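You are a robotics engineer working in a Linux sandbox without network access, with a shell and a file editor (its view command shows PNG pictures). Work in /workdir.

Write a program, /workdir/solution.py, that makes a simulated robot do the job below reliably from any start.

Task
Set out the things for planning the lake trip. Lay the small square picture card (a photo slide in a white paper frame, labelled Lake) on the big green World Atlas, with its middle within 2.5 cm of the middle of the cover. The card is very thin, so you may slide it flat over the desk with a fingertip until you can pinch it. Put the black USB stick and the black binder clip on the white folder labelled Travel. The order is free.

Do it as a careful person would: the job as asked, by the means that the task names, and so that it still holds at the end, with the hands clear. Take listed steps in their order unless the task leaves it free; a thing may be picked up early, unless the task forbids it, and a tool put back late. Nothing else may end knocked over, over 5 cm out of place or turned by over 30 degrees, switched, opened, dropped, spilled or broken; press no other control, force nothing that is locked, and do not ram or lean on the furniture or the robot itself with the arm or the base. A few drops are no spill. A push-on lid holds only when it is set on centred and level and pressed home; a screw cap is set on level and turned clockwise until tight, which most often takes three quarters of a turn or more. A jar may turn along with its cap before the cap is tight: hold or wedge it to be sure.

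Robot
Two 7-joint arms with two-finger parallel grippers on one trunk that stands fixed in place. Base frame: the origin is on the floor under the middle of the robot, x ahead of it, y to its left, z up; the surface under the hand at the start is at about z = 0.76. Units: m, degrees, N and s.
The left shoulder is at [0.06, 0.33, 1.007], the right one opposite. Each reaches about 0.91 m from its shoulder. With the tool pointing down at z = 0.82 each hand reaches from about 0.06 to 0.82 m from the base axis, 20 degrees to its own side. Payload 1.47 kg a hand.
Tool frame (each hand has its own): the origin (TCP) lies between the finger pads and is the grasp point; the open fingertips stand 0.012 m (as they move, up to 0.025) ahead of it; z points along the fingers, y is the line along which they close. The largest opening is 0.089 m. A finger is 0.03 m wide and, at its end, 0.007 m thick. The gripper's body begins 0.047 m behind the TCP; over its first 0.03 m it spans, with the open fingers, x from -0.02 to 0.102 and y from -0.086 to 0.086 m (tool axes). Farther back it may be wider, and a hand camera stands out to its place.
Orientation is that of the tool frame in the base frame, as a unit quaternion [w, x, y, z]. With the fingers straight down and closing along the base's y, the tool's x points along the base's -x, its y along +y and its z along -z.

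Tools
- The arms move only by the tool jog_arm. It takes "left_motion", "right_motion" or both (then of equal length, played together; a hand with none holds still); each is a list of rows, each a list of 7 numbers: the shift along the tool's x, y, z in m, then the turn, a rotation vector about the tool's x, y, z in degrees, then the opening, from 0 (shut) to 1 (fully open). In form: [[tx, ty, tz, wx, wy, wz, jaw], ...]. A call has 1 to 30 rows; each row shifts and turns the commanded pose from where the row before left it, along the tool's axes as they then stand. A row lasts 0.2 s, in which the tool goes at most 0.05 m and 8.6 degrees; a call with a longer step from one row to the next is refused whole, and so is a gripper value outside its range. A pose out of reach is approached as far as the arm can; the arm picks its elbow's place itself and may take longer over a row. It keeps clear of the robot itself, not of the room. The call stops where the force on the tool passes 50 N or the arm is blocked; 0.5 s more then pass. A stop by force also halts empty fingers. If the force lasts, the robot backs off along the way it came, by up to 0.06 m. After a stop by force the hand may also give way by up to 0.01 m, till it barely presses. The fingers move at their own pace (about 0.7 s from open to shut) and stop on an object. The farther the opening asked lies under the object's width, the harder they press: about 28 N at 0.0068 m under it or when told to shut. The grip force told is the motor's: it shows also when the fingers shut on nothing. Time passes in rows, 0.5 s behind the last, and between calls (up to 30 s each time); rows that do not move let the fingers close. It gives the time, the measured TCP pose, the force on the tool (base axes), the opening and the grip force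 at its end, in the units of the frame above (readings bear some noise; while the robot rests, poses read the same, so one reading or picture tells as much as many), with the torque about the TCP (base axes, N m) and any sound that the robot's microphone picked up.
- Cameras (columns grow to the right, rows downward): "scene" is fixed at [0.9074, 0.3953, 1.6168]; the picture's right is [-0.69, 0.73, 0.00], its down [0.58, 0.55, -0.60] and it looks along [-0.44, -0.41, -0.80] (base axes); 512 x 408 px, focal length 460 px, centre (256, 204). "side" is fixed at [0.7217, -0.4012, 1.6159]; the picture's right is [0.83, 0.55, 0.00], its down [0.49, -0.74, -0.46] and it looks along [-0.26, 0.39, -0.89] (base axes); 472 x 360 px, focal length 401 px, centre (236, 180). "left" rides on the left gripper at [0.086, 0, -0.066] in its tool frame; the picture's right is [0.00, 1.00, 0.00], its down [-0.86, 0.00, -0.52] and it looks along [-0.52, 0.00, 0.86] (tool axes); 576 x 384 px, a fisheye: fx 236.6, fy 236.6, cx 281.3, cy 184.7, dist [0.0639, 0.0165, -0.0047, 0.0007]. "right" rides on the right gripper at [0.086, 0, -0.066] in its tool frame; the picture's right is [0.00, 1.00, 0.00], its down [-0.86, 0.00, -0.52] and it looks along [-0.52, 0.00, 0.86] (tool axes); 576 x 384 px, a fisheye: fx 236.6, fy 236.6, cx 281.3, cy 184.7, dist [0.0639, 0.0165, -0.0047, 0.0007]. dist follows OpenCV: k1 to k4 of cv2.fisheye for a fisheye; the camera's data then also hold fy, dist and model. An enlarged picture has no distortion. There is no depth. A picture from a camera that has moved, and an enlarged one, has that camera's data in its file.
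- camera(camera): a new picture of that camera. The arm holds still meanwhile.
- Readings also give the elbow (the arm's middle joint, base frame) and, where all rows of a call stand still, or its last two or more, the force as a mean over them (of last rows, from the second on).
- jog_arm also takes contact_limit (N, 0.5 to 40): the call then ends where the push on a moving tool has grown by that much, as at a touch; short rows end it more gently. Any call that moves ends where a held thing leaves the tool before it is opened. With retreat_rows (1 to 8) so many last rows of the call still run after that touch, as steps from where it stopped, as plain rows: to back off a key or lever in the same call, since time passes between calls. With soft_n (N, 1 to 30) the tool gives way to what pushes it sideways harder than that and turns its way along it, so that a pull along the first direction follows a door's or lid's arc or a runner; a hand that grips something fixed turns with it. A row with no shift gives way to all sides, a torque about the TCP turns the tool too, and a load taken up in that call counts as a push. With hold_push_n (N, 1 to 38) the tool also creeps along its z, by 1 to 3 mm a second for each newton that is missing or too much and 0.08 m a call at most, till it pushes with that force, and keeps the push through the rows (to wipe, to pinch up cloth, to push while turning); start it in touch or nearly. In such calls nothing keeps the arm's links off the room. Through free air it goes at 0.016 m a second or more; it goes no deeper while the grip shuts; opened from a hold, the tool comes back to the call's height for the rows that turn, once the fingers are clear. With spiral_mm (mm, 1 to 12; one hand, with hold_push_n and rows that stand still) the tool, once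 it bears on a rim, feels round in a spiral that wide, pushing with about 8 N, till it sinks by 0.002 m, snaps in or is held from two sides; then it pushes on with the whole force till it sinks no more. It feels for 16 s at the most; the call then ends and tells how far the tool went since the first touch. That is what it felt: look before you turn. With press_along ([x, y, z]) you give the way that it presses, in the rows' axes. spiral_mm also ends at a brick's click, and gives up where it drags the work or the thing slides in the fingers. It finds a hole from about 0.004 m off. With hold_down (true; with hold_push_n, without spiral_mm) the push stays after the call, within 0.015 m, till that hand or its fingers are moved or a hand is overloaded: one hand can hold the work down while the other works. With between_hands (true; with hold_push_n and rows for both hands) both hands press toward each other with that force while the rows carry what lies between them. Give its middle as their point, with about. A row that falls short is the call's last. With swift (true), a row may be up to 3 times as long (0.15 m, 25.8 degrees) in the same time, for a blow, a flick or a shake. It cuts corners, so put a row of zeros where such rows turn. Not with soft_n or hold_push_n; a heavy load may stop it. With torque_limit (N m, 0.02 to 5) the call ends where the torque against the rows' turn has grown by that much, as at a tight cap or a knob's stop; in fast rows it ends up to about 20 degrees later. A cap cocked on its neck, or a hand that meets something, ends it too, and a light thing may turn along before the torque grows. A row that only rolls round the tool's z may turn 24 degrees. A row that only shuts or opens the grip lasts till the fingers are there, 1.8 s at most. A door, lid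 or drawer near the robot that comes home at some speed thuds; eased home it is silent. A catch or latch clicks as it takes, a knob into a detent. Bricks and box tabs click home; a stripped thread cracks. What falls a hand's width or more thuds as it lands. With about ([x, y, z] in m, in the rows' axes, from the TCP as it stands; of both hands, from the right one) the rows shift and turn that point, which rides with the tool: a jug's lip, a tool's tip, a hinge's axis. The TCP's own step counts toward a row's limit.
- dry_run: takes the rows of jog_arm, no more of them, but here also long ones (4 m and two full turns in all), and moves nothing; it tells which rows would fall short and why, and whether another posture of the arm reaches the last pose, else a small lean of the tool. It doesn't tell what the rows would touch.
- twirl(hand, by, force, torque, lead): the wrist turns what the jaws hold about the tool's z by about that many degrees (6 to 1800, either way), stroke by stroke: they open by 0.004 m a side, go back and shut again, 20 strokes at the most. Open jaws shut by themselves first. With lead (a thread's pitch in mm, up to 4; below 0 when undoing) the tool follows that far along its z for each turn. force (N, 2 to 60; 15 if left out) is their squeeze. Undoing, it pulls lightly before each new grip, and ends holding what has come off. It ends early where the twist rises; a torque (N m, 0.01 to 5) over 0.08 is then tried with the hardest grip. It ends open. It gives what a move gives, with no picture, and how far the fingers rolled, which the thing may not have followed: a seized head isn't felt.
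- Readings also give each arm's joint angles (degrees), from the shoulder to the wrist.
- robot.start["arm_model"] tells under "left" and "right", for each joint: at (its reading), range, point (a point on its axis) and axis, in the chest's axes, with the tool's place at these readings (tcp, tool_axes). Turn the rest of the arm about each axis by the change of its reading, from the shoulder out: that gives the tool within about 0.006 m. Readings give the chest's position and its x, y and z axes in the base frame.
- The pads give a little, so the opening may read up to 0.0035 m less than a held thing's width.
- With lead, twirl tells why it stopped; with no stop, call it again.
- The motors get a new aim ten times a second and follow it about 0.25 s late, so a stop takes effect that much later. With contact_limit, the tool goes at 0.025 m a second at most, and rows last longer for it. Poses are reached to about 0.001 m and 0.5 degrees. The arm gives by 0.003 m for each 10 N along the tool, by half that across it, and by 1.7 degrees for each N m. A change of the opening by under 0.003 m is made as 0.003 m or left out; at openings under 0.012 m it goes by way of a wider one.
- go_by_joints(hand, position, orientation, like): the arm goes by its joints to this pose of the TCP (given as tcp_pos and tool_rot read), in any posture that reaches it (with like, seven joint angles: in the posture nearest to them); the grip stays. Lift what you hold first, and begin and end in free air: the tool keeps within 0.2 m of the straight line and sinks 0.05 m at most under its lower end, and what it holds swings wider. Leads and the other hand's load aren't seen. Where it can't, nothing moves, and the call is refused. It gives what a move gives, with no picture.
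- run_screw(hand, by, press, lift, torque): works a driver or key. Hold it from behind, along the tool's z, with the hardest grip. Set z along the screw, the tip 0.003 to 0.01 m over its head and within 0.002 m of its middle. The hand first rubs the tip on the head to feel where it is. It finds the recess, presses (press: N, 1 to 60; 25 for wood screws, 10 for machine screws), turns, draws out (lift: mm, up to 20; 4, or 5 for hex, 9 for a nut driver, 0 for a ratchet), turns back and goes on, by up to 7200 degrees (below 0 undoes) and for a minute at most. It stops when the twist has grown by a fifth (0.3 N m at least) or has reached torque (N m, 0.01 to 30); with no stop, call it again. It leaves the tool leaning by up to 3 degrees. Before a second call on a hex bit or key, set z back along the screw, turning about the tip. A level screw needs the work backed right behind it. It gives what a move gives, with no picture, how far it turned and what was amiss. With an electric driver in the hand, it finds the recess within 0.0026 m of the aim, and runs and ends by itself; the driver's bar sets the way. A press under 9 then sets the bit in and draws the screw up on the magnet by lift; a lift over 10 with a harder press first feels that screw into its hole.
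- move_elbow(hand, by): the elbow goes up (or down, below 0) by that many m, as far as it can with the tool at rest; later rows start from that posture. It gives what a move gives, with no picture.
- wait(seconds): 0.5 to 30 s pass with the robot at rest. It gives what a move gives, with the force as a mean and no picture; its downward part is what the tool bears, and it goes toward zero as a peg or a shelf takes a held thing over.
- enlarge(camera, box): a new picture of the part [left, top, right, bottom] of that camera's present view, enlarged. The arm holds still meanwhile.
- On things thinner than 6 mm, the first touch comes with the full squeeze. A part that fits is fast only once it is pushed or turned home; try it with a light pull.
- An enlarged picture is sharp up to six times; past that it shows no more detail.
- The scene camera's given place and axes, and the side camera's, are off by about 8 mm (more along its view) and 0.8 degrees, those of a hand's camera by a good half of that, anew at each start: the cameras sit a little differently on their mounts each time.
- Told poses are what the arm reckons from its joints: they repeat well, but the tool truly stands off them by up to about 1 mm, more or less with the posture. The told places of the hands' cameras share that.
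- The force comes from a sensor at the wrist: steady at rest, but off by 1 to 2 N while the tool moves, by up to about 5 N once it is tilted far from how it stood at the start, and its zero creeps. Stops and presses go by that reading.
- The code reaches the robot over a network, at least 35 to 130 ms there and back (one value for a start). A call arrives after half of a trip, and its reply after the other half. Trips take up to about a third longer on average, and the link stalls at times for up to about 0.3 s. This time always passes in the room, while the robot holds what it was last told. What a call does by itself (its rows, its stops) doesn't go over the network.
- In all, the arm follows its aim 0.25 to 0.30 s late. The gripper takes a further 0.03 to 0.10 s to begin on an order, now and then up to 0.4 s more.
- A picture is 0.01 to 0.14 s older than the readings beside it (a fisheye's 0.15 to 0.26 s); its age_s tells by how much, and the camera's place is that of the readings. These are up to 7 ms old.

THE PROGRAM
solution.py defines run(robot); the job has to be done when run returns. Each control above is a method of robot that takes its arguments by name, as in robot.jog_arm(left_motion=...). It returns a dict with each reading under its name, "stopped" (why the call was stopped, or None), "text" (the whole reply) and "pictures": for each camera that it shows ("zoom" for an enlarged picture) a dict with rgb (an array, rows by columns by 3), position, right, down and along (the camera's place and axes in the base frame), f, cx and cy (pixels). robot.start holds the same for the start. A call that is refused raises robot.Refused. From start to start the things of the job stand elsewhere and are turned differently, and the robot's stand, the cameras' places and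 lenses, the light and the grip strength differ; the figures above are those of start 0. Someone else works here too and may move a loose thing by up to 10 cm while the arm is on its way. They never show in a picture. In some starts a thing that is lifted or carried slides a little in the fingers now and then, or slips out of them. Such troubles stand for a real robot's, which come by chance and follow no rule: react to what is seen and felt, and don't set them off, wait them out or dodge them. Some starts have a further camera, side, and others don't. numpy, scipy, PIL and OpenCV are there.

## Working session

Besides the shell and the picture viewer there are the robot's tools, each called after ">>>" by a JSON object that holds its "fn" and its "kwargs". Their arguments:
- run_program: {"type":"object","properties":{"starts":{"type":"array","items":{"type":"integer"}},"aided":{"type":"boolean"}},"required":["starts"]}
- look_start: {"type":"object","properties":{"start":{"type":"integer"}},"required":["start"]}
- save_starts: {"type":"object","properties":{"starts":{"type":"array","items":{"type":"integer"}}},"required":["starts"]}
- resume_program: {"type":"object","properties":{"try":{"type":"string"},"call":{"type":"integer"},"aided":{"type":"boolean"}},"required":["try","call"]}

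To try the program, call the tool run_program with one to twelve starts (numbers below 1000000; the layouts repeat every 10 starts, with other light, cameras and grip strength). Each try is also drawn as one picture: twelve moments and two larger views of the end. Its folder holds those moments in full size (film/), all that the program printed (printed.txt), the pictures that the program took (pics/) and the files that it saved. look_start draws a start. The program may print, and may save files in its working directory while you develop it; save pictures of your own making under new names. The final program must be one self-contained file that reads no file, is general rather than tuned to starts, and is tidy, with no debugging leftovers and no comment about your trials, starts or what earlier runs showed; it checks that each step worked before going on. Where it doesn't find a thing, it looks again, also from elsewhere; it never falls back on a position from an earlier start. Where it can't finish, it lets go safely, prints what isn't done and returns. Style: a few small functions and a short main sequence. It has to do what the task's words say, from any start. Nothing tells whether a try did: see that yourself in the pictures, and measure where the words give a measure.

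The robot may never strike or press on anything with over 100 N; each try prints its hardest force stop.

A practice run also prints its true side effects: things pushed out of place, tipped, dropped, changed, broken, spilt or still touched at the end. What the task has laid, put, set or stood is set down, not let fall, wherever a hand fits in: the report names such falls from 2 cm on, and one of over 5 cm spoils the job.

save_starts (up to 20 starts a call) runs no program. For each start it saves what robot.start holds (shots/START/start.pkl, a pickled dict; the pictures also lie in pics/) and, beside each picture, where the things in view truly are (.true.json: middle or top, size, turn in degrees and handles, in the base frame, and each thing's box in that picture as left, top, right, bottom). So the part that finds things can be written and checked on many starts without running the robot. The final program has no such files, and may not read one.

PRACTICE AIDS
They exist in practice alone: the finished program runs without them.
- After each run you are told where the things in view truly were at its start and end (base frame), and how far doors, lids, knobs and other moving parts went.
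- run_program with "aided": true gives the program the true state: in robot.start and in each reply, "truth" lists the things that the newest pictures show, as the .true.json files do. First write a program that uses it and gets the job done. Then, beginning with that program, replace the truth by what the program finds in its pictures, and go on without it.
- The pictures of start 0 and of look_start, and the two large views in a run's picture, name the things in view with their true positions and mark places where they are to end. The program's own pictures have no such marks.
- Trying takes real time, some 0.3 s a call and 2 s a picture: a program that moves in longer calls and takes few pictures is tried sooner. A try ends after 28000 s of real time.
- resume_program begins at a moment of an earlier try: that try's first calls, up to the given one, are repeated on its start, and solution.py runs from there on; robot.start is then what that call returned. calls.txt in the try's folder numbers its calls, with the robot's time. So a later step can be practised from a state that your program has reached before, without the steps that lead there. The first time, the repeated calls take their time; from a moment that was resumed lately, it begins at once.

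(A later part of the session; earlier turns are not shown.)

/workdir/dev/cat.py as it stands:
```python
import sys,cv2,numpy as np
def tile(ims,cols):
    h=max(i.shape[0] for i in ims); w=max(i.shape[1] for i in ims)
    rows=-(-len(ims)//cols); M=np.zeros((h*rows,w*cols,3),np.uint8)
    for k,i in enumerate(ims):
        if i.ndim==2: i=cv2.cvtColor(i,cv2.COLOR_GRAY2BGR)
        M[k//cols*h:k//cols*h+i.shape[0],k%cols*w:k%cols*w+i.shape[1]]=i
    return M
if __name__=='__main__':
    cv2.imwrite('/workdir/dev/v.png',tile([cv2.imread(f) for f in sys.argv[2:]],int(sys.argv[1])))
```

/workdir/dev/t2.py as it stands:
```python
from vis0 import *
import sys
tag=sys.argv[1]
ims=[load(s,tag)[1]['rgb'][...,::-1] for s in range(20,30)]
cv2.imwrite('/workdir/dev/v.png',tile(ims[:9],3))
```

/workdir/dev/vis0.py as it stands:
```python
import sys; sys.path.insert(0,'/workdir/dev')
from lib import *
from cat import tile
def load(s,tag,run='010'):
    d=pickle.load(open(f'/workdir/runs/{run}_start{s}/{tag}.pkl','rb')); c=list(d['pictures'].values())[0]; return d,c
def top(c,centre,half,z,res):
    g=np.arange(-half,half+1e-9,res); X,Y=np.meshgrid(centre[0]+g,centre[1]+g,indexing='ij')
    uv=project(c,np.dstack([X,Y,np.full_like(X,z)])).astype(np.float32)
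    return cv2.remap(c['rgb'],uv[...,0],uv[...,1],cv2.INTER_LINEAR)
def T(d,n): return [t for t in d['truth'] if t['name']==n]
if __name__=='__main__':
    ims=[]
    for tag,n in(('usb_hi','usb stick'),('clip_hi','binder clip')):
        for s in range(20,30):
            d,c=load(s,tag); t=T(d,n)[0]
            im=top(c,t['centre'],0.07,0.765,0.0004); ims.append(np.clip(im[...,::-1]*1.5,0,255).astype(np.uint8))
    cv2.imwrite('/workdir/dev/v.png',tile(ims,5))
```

View /workdir/dev/v1.png

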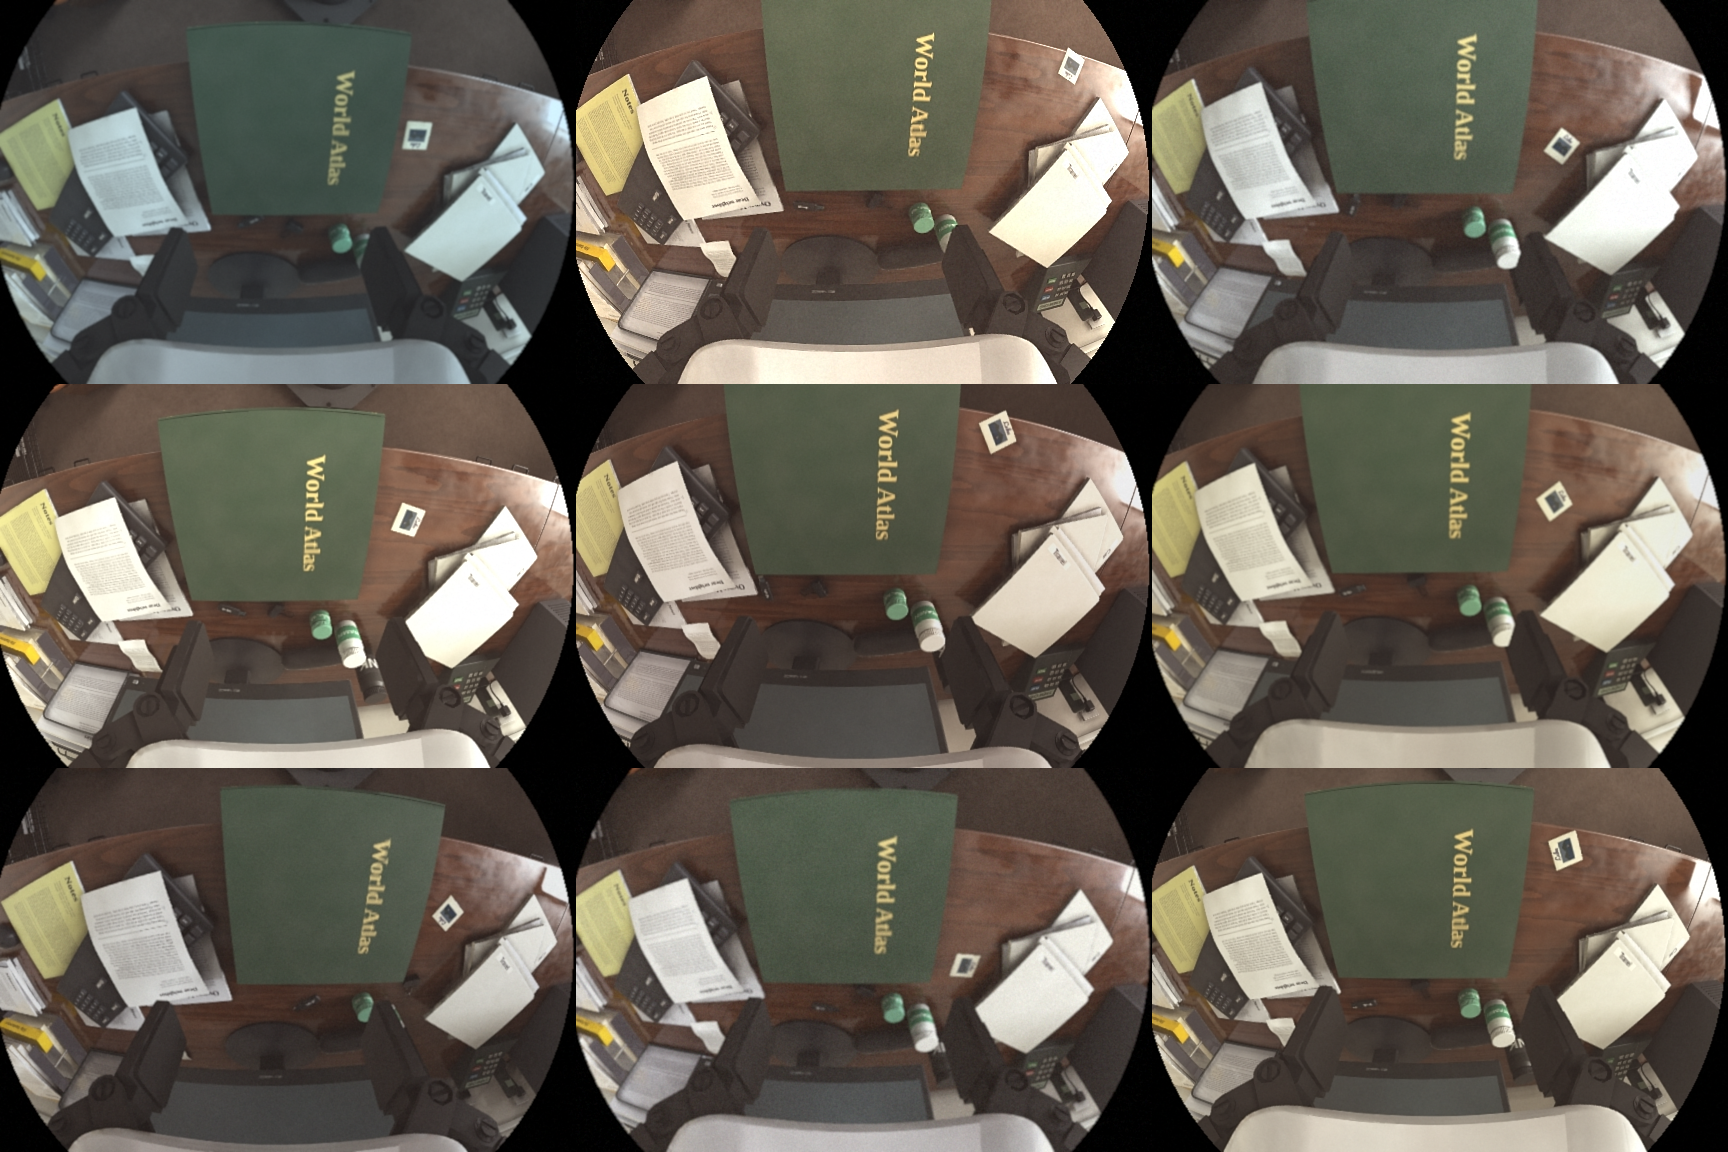

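View /workdir/dev/v2.png

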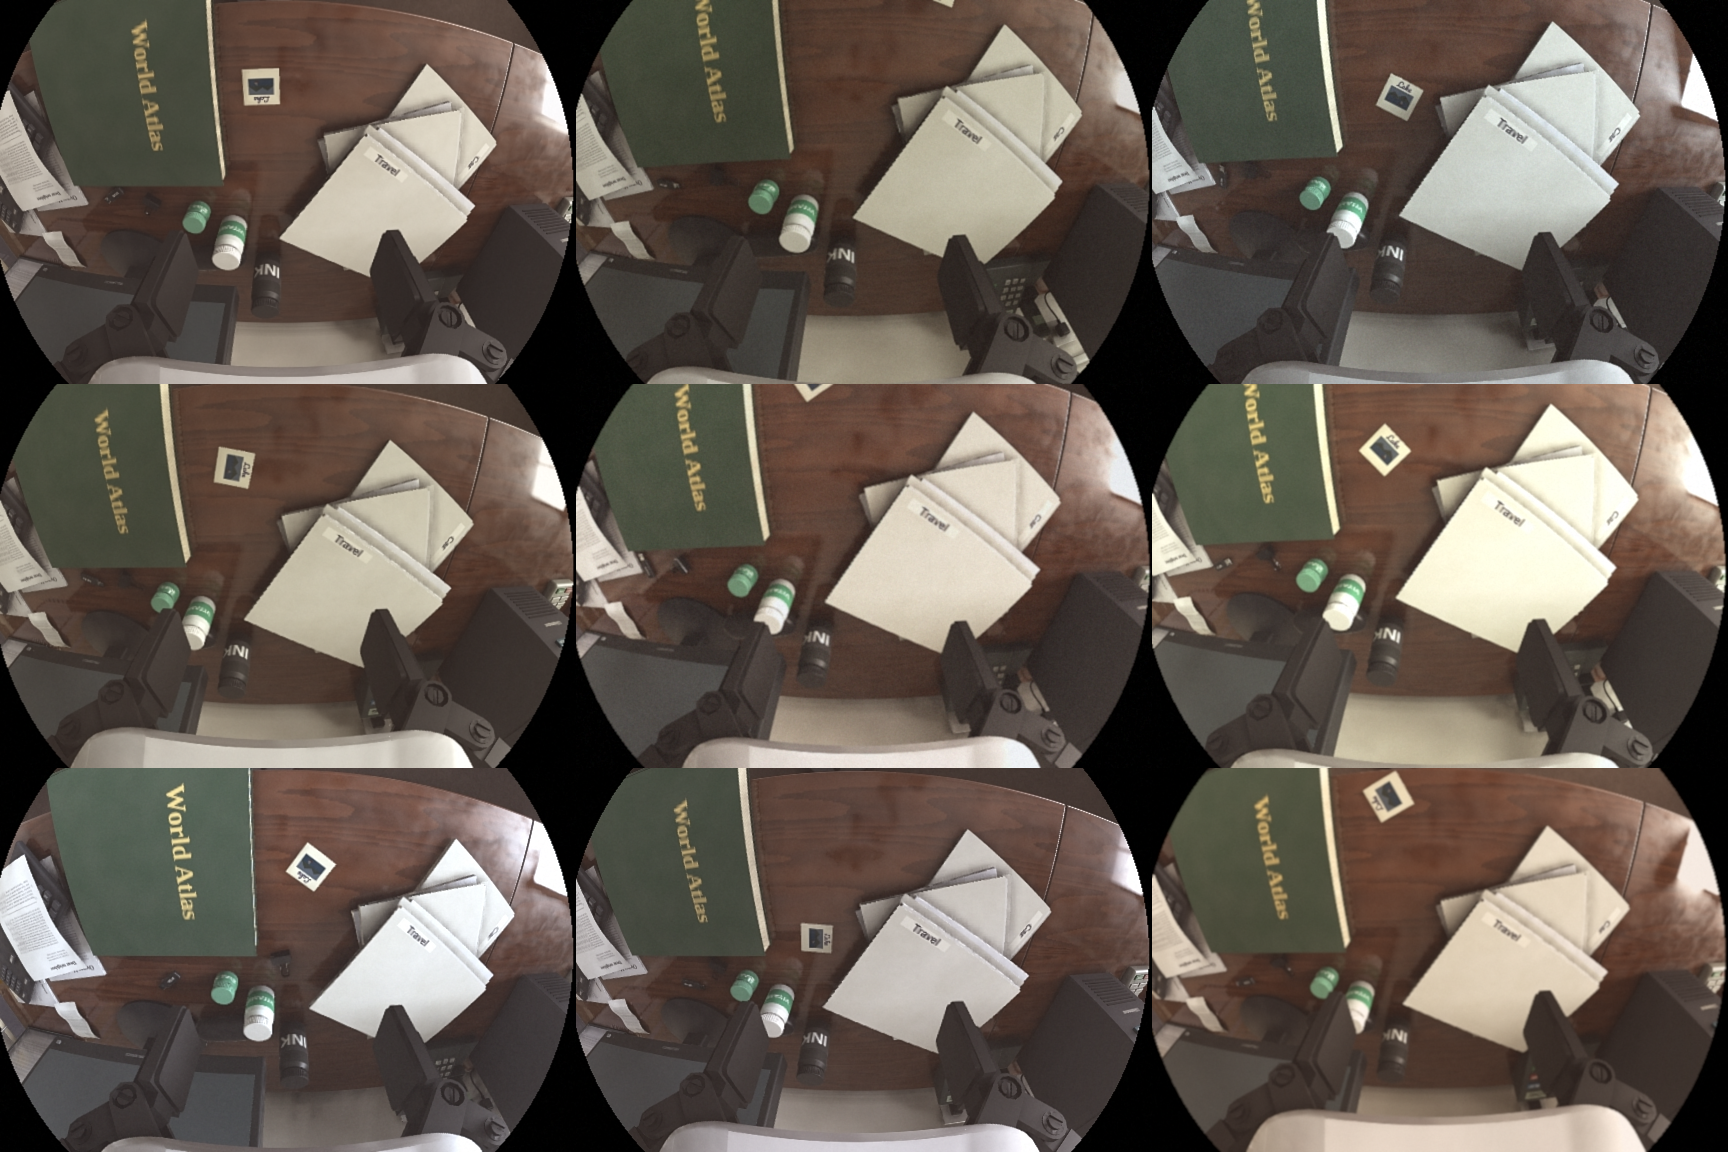

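```bash
cd /workdir/dev; python t2.py R2; cp v.png v1.png; python t2.py clip_hi; python -c "
import cv2; a=cv2.imread('v.png'); cv2.imwrite('v2.png',cv2.resize(a,None,fx=0.8,fy=0.8,interpolation=cv2.INTER_AREA))"
```

```text
(no output)
```

View /workdir/dev/v1.png

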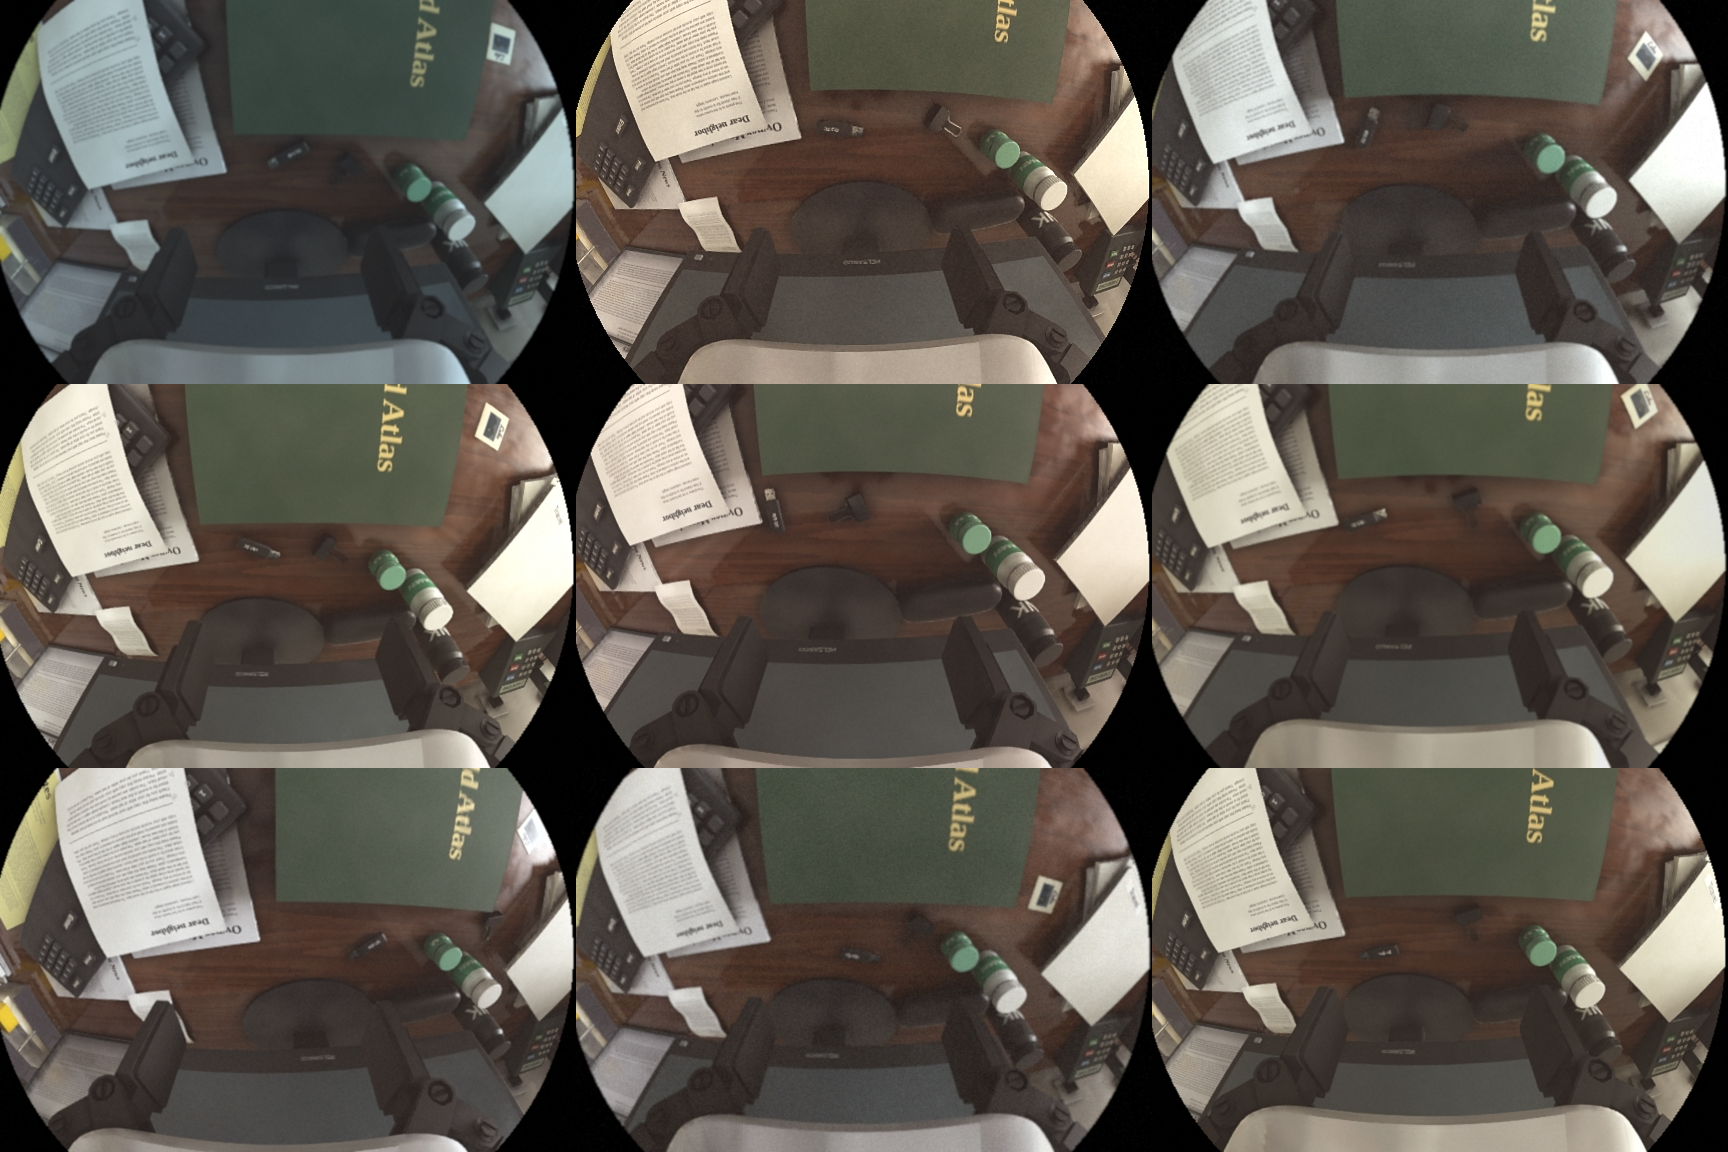

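View /workdir/dev/v2.png

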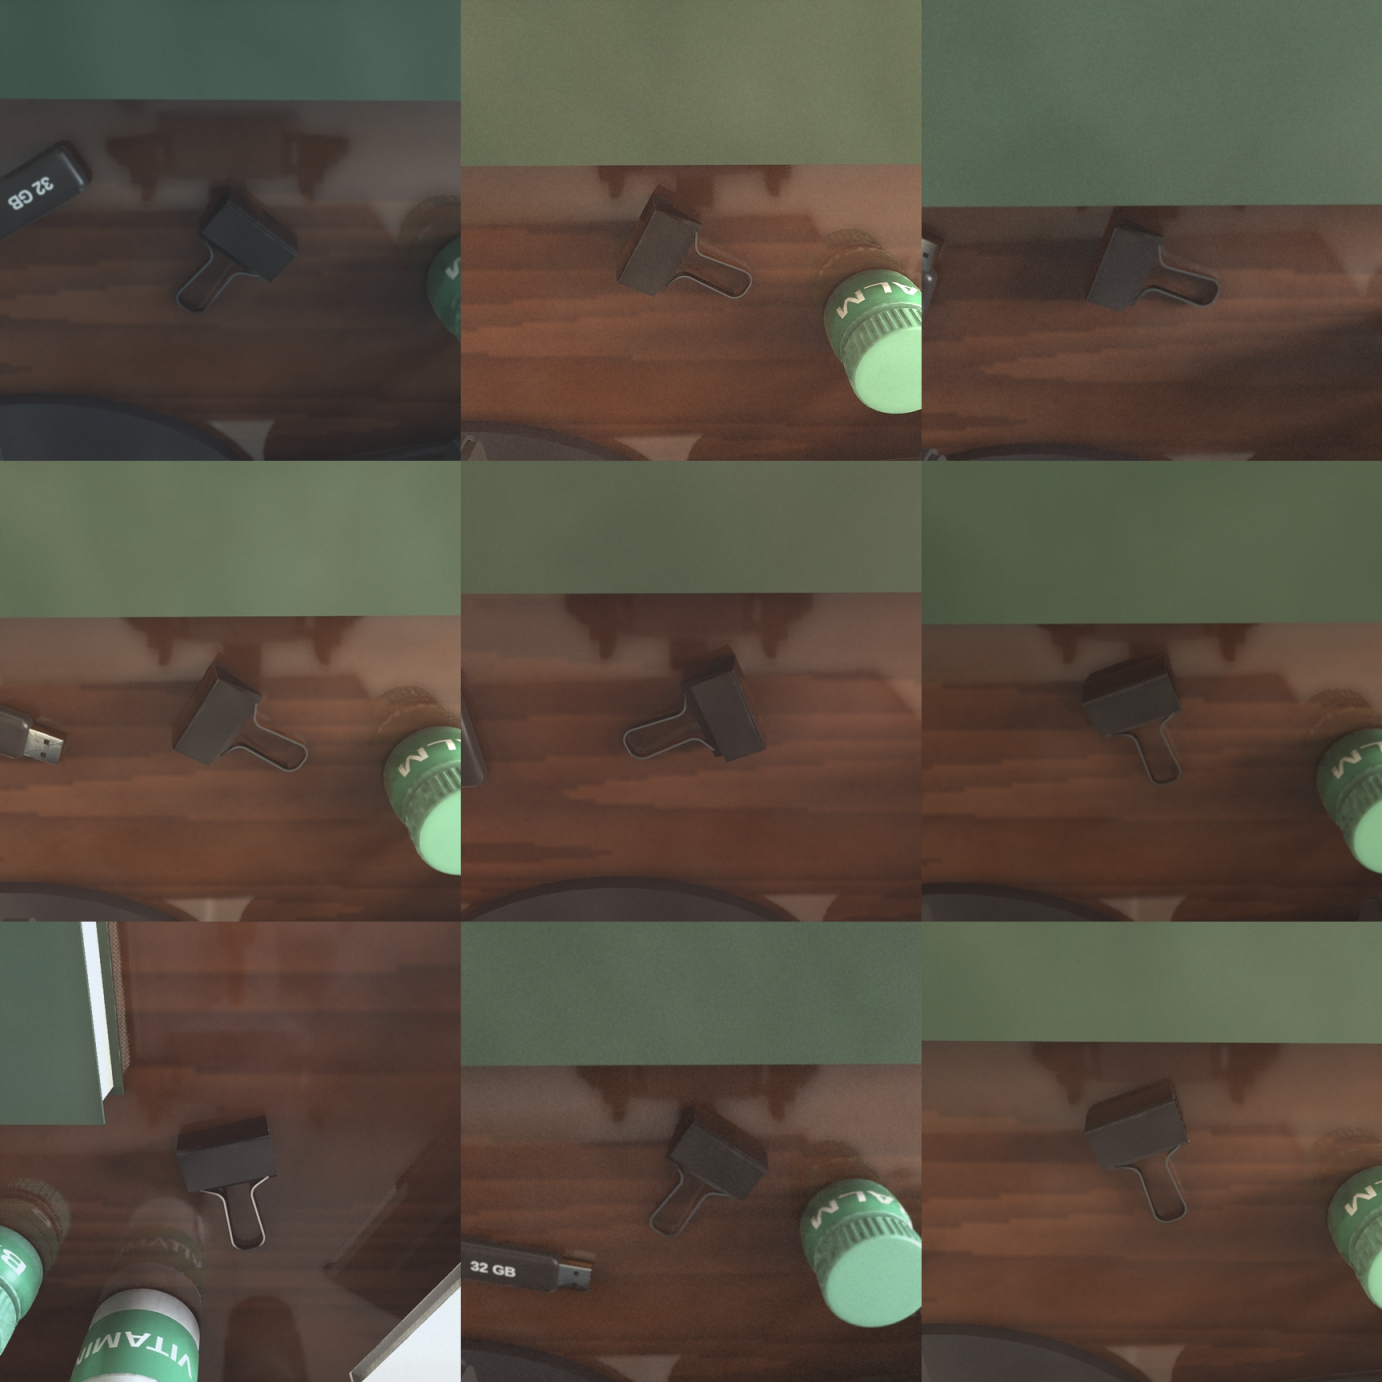

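```bash
cd /workdir/dev; python - <<'E'
from vis0 import *
for s in range(20,30):
    d,c=load(s,'R1'); b=np.array(T(d,'book')[0]['centre'])
    print(s,'atlas',b[:2],end=' ')
    for n,tags in (('usb stick',['R2','usb_hi','usb_lo']),('binder clip',['R2','clip_hi','clip_lo']),('photo slide',['R1','cal0','cal2'])):
        L=[]
        for tag in tags:
            t=T(load(s,tag)[0],n)
            if t: L.append((*np.round(np.array(t[0]['centre'])-b,3)[:2].tolist(),t[0]['yaw']))
        print('|',n[:5],sorted(set(L),key=L.index),end=' ')
    print()
E
cat /workdir/runs/010_start22/printed.txt | cut -c1-200 | head -40; ls /workdir/runs/010_start22/
```

```text
20 atlas [ 0.47 -0.17] | usb s [(0.19, -0.088, -61.0)] | binde [(0.214, -0.011, -128.0)] | photo [(0.011, 0.21, -89.0)] 
21 atlas [ 0.42 -0.17] | usb s [(0.204, -0.122, 82.0)] | binde [(0.196, 0.015, -29.0)] | photo [(-0.08, 0.351, -105.0)] 
22 atlas [ 0.42 -0.22] | usb s [(0.197, -0.136, 153.0)] | binde [(0.188, -0.033, -23.0)] | photo [(0.076, 0.241, 60.0)] 
23 atlas [ 0.47 -0.22] | usb s [(0.198, -0.086, 67.0)] | binde [(0.202, 0.015, -32.0)] | photo [(0.01, 0.231, -13.0)] 
24 atlas [ 0.42 -0.22] | usb s [(0.2, -0.153, -175.0)] | binde [(0.203, -0.062, -156.0)] | photo [(-0.078, 0.231, 32.0)] 
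25 atlas [ 0.42 -0.22] | usb s [(0.21, -0.134, 107.0)] | binde [(0.2, 0.0, -70.0)] | photo [(0.035, 0.227, 42.0)] 
26 atlas [ 0.47 -0.12] | usb s [(0.224, -0.024, -53.0)] | binde [(0.186, 0.19, -77.0)] | photo [(0.026, 0.228, -125.0)] 
27 atlas [ 0.47 -0.22] | usb s [(0.239, -0.046, 78.0)] | binde [(0.202, 0.027, -124.0)] | photo [(0.138, 0.228, -6.0)] 
28 atlas [ 0.47 -0.22] | usb s [(0.243, -0.127, -78.0)] | binde [(0.2, 0.0, -70.0)] | photo [(-0.068, 0.228, -153.0)] 
29 atlas [ 0.47 -0.22] | usb s [(0.244, -0.118, -78.0)] | binde [(0.2, 0.0, -70.0)] | photo [(0.083, 0.199, -95.0)] 
 t=2.9 left p=[0.4205 0.2991 1.0298] err=[ 0.5 -0.9 -0.2] rot=0.1 F=[-0.4  0.1 -0.1] w=0.089 g=0.0 q=[  11.  -23.   -5.  129.   -2.   74. -173.] stop=None
 t=4.3 right p=[ 0.45   -0.2001  1.0493] err=[ 0.  -0.1 -0.7] rot=0.3 F=[0.5 0.  0.1] w=0.089 g=0.0 q=[-66. -42.  62. 115.  36.  89. 167.] stop=None
 t=7.2 right p=[ 0.62   -0.2693  0.9803] err=[0.  0.7 0.3] rot=0.3 F=[ 0.3 -0.3 -0.3] w=0.089 g=0.1 q=[-120.  -41.  104.   90.   40.   82.  161.] stop=None
 t=9.6 right p=[ 0.6173 -0.3549  0.9301] err=[0.3 1.1 0.1] rot=0.2 F=[ 0.8  0.1 -0.4] w=0.089 g=0.1 q=[-127.  -42.  106.   97.   42.   74.  151.] stop=None
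 t=11.8 right p=[ 0.6162 -0.3572  0.89  ] err=[-0.8 -1.2  0. ] rot=0.0 F=[ 0.3 -0.1  0.1] w=0.089 g=0.0 q=[-128.  -45.  108.  100.   45.   70.  149.] stop=None
 t=14.4 right p=[ 0.6177 -0.3556  0.8907] err=[0.7 0.4 0.7] rot=0.1 F=[ 0.5 -0.3  0.1] w=0.0528 g=0.0 q=[-126.  -48.  105.   99.   49.   72.  167.] stop=None
 t=17.1 right p=[ 0.6167 -0.3568  0.8396] err=[-0.3 -0.8 -0.4] rot=0.1 F=[ 0.  -0.3  0. ] w=0.0528 g=0.2 q=[-128.  -51.  110.  102.   53.   67.  165.] stop=None
 t=19.8 right p=[ 0.6176 -0.356   0.9303] err=[0.6 0.  0.3] rot=0.5 F=[ 0.2 -0.5  0.2] w=0.089 g=0.0 q=[-126.  -45.  103.   96.   45.   76.  170.] stop=None
 t=21.0 right p=[ 0.6072 -0.2531  0.9294] err=[-0.8 -0.1 -0.6] rot=0.4 F=[ 0.6 -0.5  0.2] w=0.089 g=0.0 q=[-115.  -42.  105.   98.   42.   74.  161.] stop=None
 t=23.3 right p=[ 0.6082 -0.2526  0.8905] err=[0.2 0.4 0.5] rot=0.4 F=[ 0.  -0.2  0.1] w=0.089 g=0.0 q=[-116.  -45.  108.  101.   46.   70.  159.] stop=None
 t=27.0 right p=[ 0.6082 -0.2526  0.8893] err=[ 0.2  0.4 -0.7] rot=0.4 F=[-0.2 -0.8  0.1] w=0.0528 g=0.0 q=[-122.  -36.  119.  102.   35.   64.   98.] stop=None
 t=29.6 right p=[ 0.6075 -0.2537  0.8396] err=[-0.5 -0.7 -0.4] rot=0.2 F=[ 0.4 -0.4  0.2] w=0.0528 g=0.1 q=[-123.  -40.  122.  104.   40.   59.   95.] stop=None
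 t=32.1 right p=[ 0.6084 -0.253   0.9307] err=[0.4 0.  0.7] rot=0.2 F=[ 0.5 -0.2  0.2] w=0.089 g=0.0 q=[-120.  -33.  116.   99.   32.   69.  100.] stop=None
 t=34.6 right p=[ 0.4189 -0.348   1.03  ] err=[-1.1  2.   0. ] rot=0.5 F=[0.2 0.  0.3] w=0.089 g=0.1 q=[-72. -43.  51. 127.  32.  85. 147.] stop=None
 t=37.3 left p=[0.6198 0.2216 1.0505] err=[-0.2  1.6  0.5] rot=0.1 F=[-0.1  0.  -0.1] w=0.089 g=0.0 q=[  13.   19.   -3.   79.    1.   82. -170.] stop=None
 t=40.1 left p=[0.5213 0.0701 1.0299] err=[ 1.3  0.1 -0.1] rot=0.3 F=[0.2 0.1 0.4] w=0.089 g=0.1 q=[  25.   10.    5.   94.   -1.   76. -150.] stop=None
 t=42.9 left p=[0.5464 0.0211 0.8906] err=[ 0.4  0.1 -0.4] rot=0.3 F=[-0.2 -0.3 -0.3] w=0.089 g=0.1 q=[  27.   24.    7.   97.   -3.   58. -145.] stop=None
 t=47.6 left p=[0.5032 0.0493 0.8904] err=[-0.5646 -0.6778 -0.6   ] rot=0.3 F=[ 0.  -0.3  0.1] w=0.089 g=0.0 q=[ 34.  15.  -2. 111.   1.  54. -73.] stop=None
 t=50.7 left p=[0.4959 0.0211 0.9801] err=[-0.1  0.1 -0.9] rot=0.1 F=[-0.1  0.2  0. ] w=0.089 g=0.0 q=[  32.   12.    4.  100.   -1.   68. -109.] stop=None
 t=53.5 left p=[0.4347 0.0303 0.9008] err=[-0.3  0.3  0.8] rot=0.3 F=[ 0.1 -0.1  0.1] w=0.089 g=0.1 q=[  30.    6.    8.  121.   -1.   53. -141.] stop=None
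L1.pkl
L2.pkl
R1.pkl
R2.pkl
cal0.pkl
cal1.pkl
cal2.pkl
calls.txt
clip_hi.pkl
clip_hi_w.pkl
clip_lo.pkl
edge.pkl
edge_w.pkl
film
film.png
pics
printed.txt
solution.py
usb_hi.pkl
usb_hi_w.pkl
usb_lo.pkl
```

```bash
cd /workdir/dev; python - <<'E'
from vis0 import *
ims=[load(s,t)[1]['rgb'][...,::-1] for s,t in [(21,'clip_lo'),(23,'clip_lo'),(24,'clip_lo'),(26,'clip_lo'),(25,'usb_lo'),(24,'usb_lo')]]
cv2.imwrite('v.png',np.clip(tile(ims,3)*1.4,0,255).astype(np.uint8))
E
```

```text
(no output)
```

View /workdir/dev/v.png

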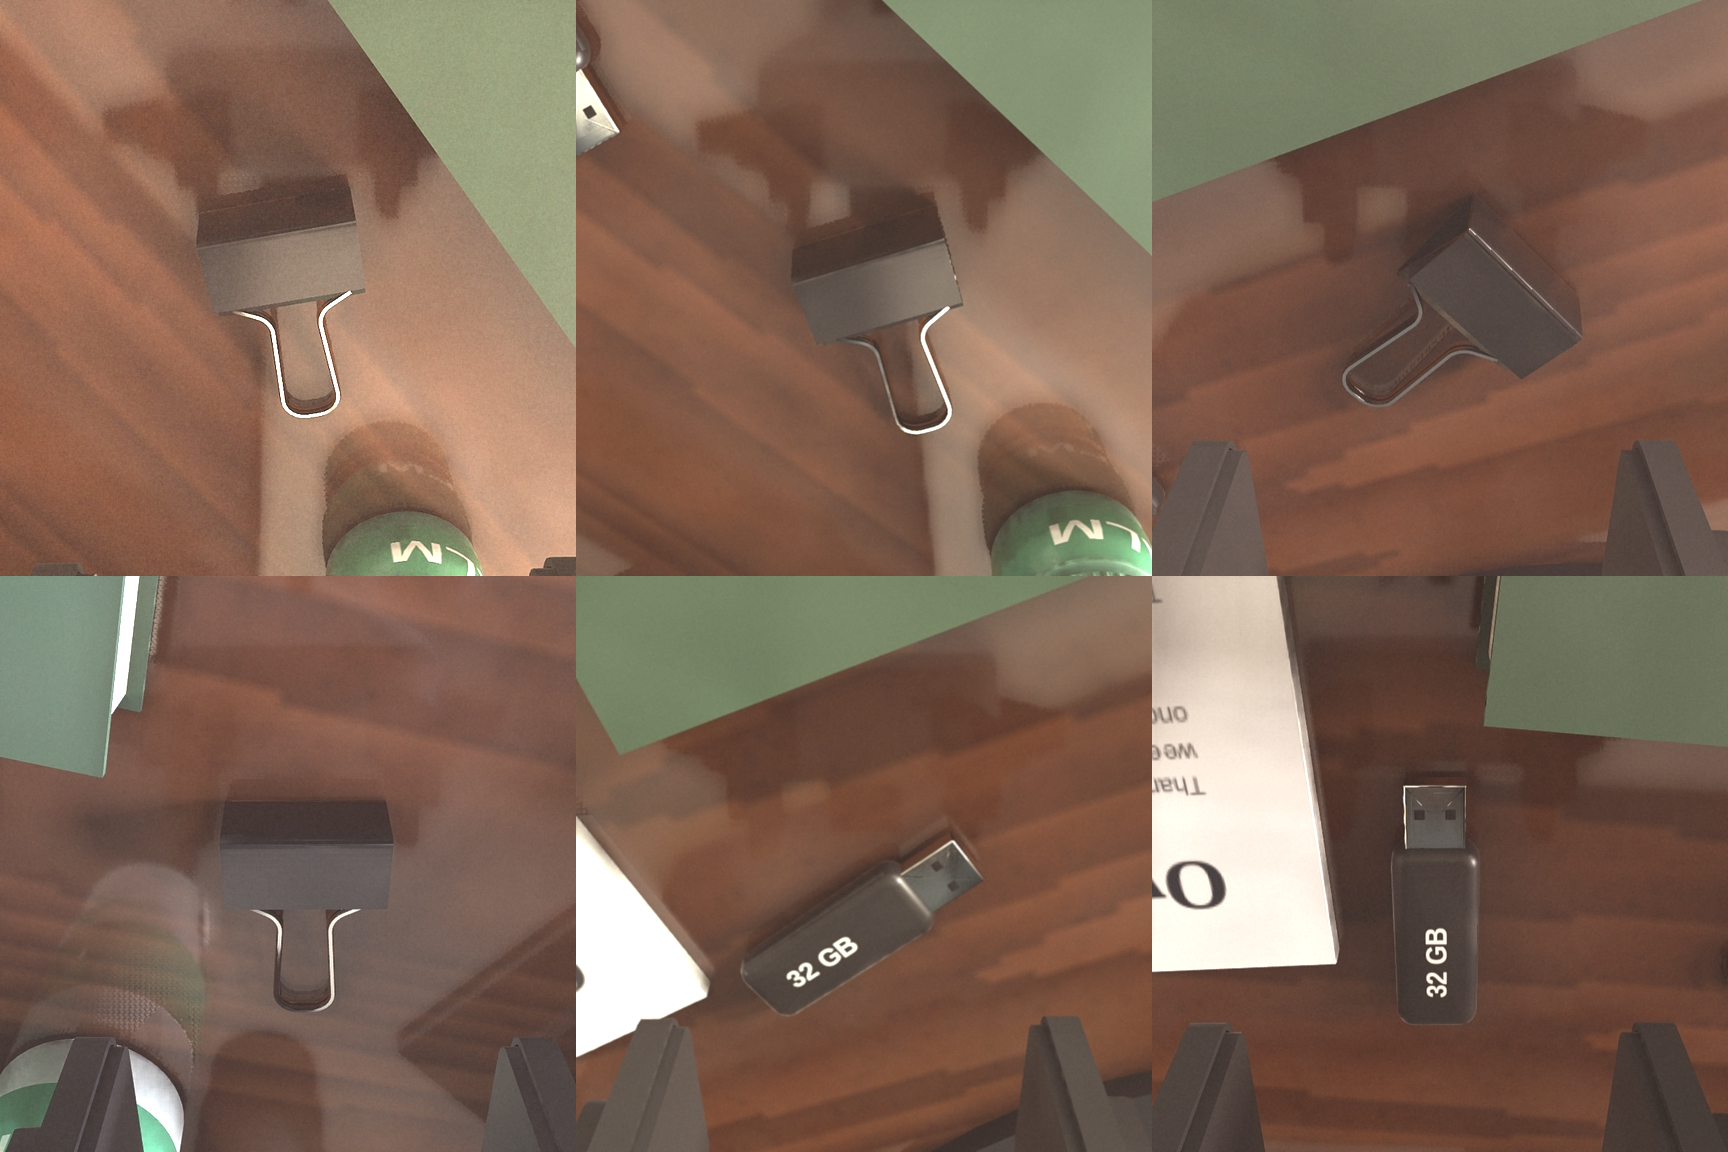

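```bash
cd /workdir/dev; python - <<'E'
from vis0 import *
ims=[]
for s in (20,21,22,25,26,28):
    d,c=load(s,'L1'); b=np.array(T(load(s,'R1')[0],'book')[0]['centre'])
    im=top(c,b+[0.2,0.4,0],0.28,0.803,0.001); ims.append(im[...,::-1])
cv2.imwrite('v.png',tile(ims,3))
E
```

```text
(no output)
```

View /workdir/dev/v.png

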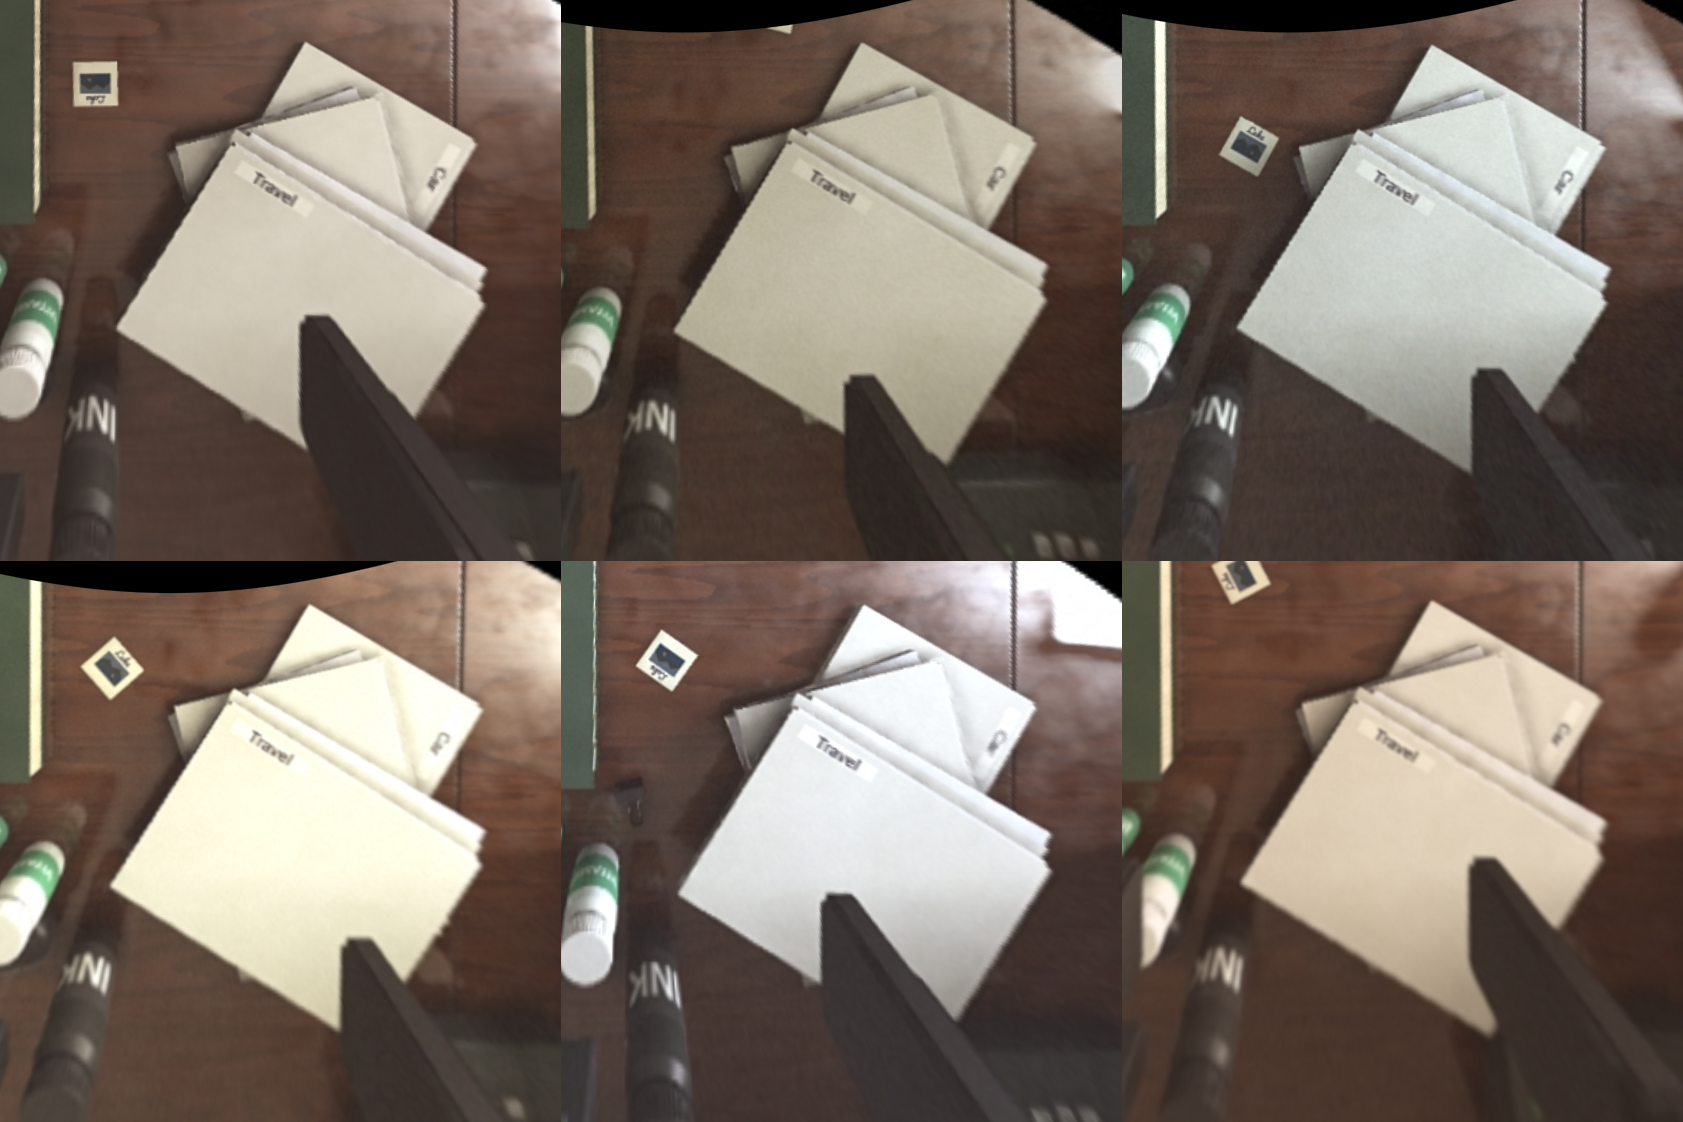

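View /workdir/start0/pics/000_scene.png

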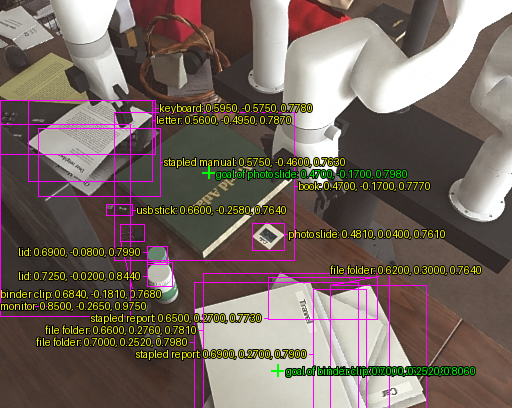

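```bash
cd /workdir/dev; cat > t3.py <<'E'
from vis0 import *
ims=[]
for tag,n in(('clip_hi','binder clip'),('usb_hi','usb stick')):
  for s in range(20,30):
    d,c=load(s,tag); t=T(d,n)[0]
    c['rgb']=cv2.GaussianBlur(c['rgb'].astype(np.float32),(0,0),1.5)
    im=top(c,t['centre'],0.06,0.767,0.0004)+4
    f=np.log(im[...,0]/im[...,1])
    f2=np.log(im[...,0]/im[...,2])
    g=np.clip((f+0.1)/0.6*255,0,255).astype(np.uint8)
    ims.append(g)
cv2.imwrite('v.png',tile(ims,5))
E
python t3.py
```

```text
(no output)
```

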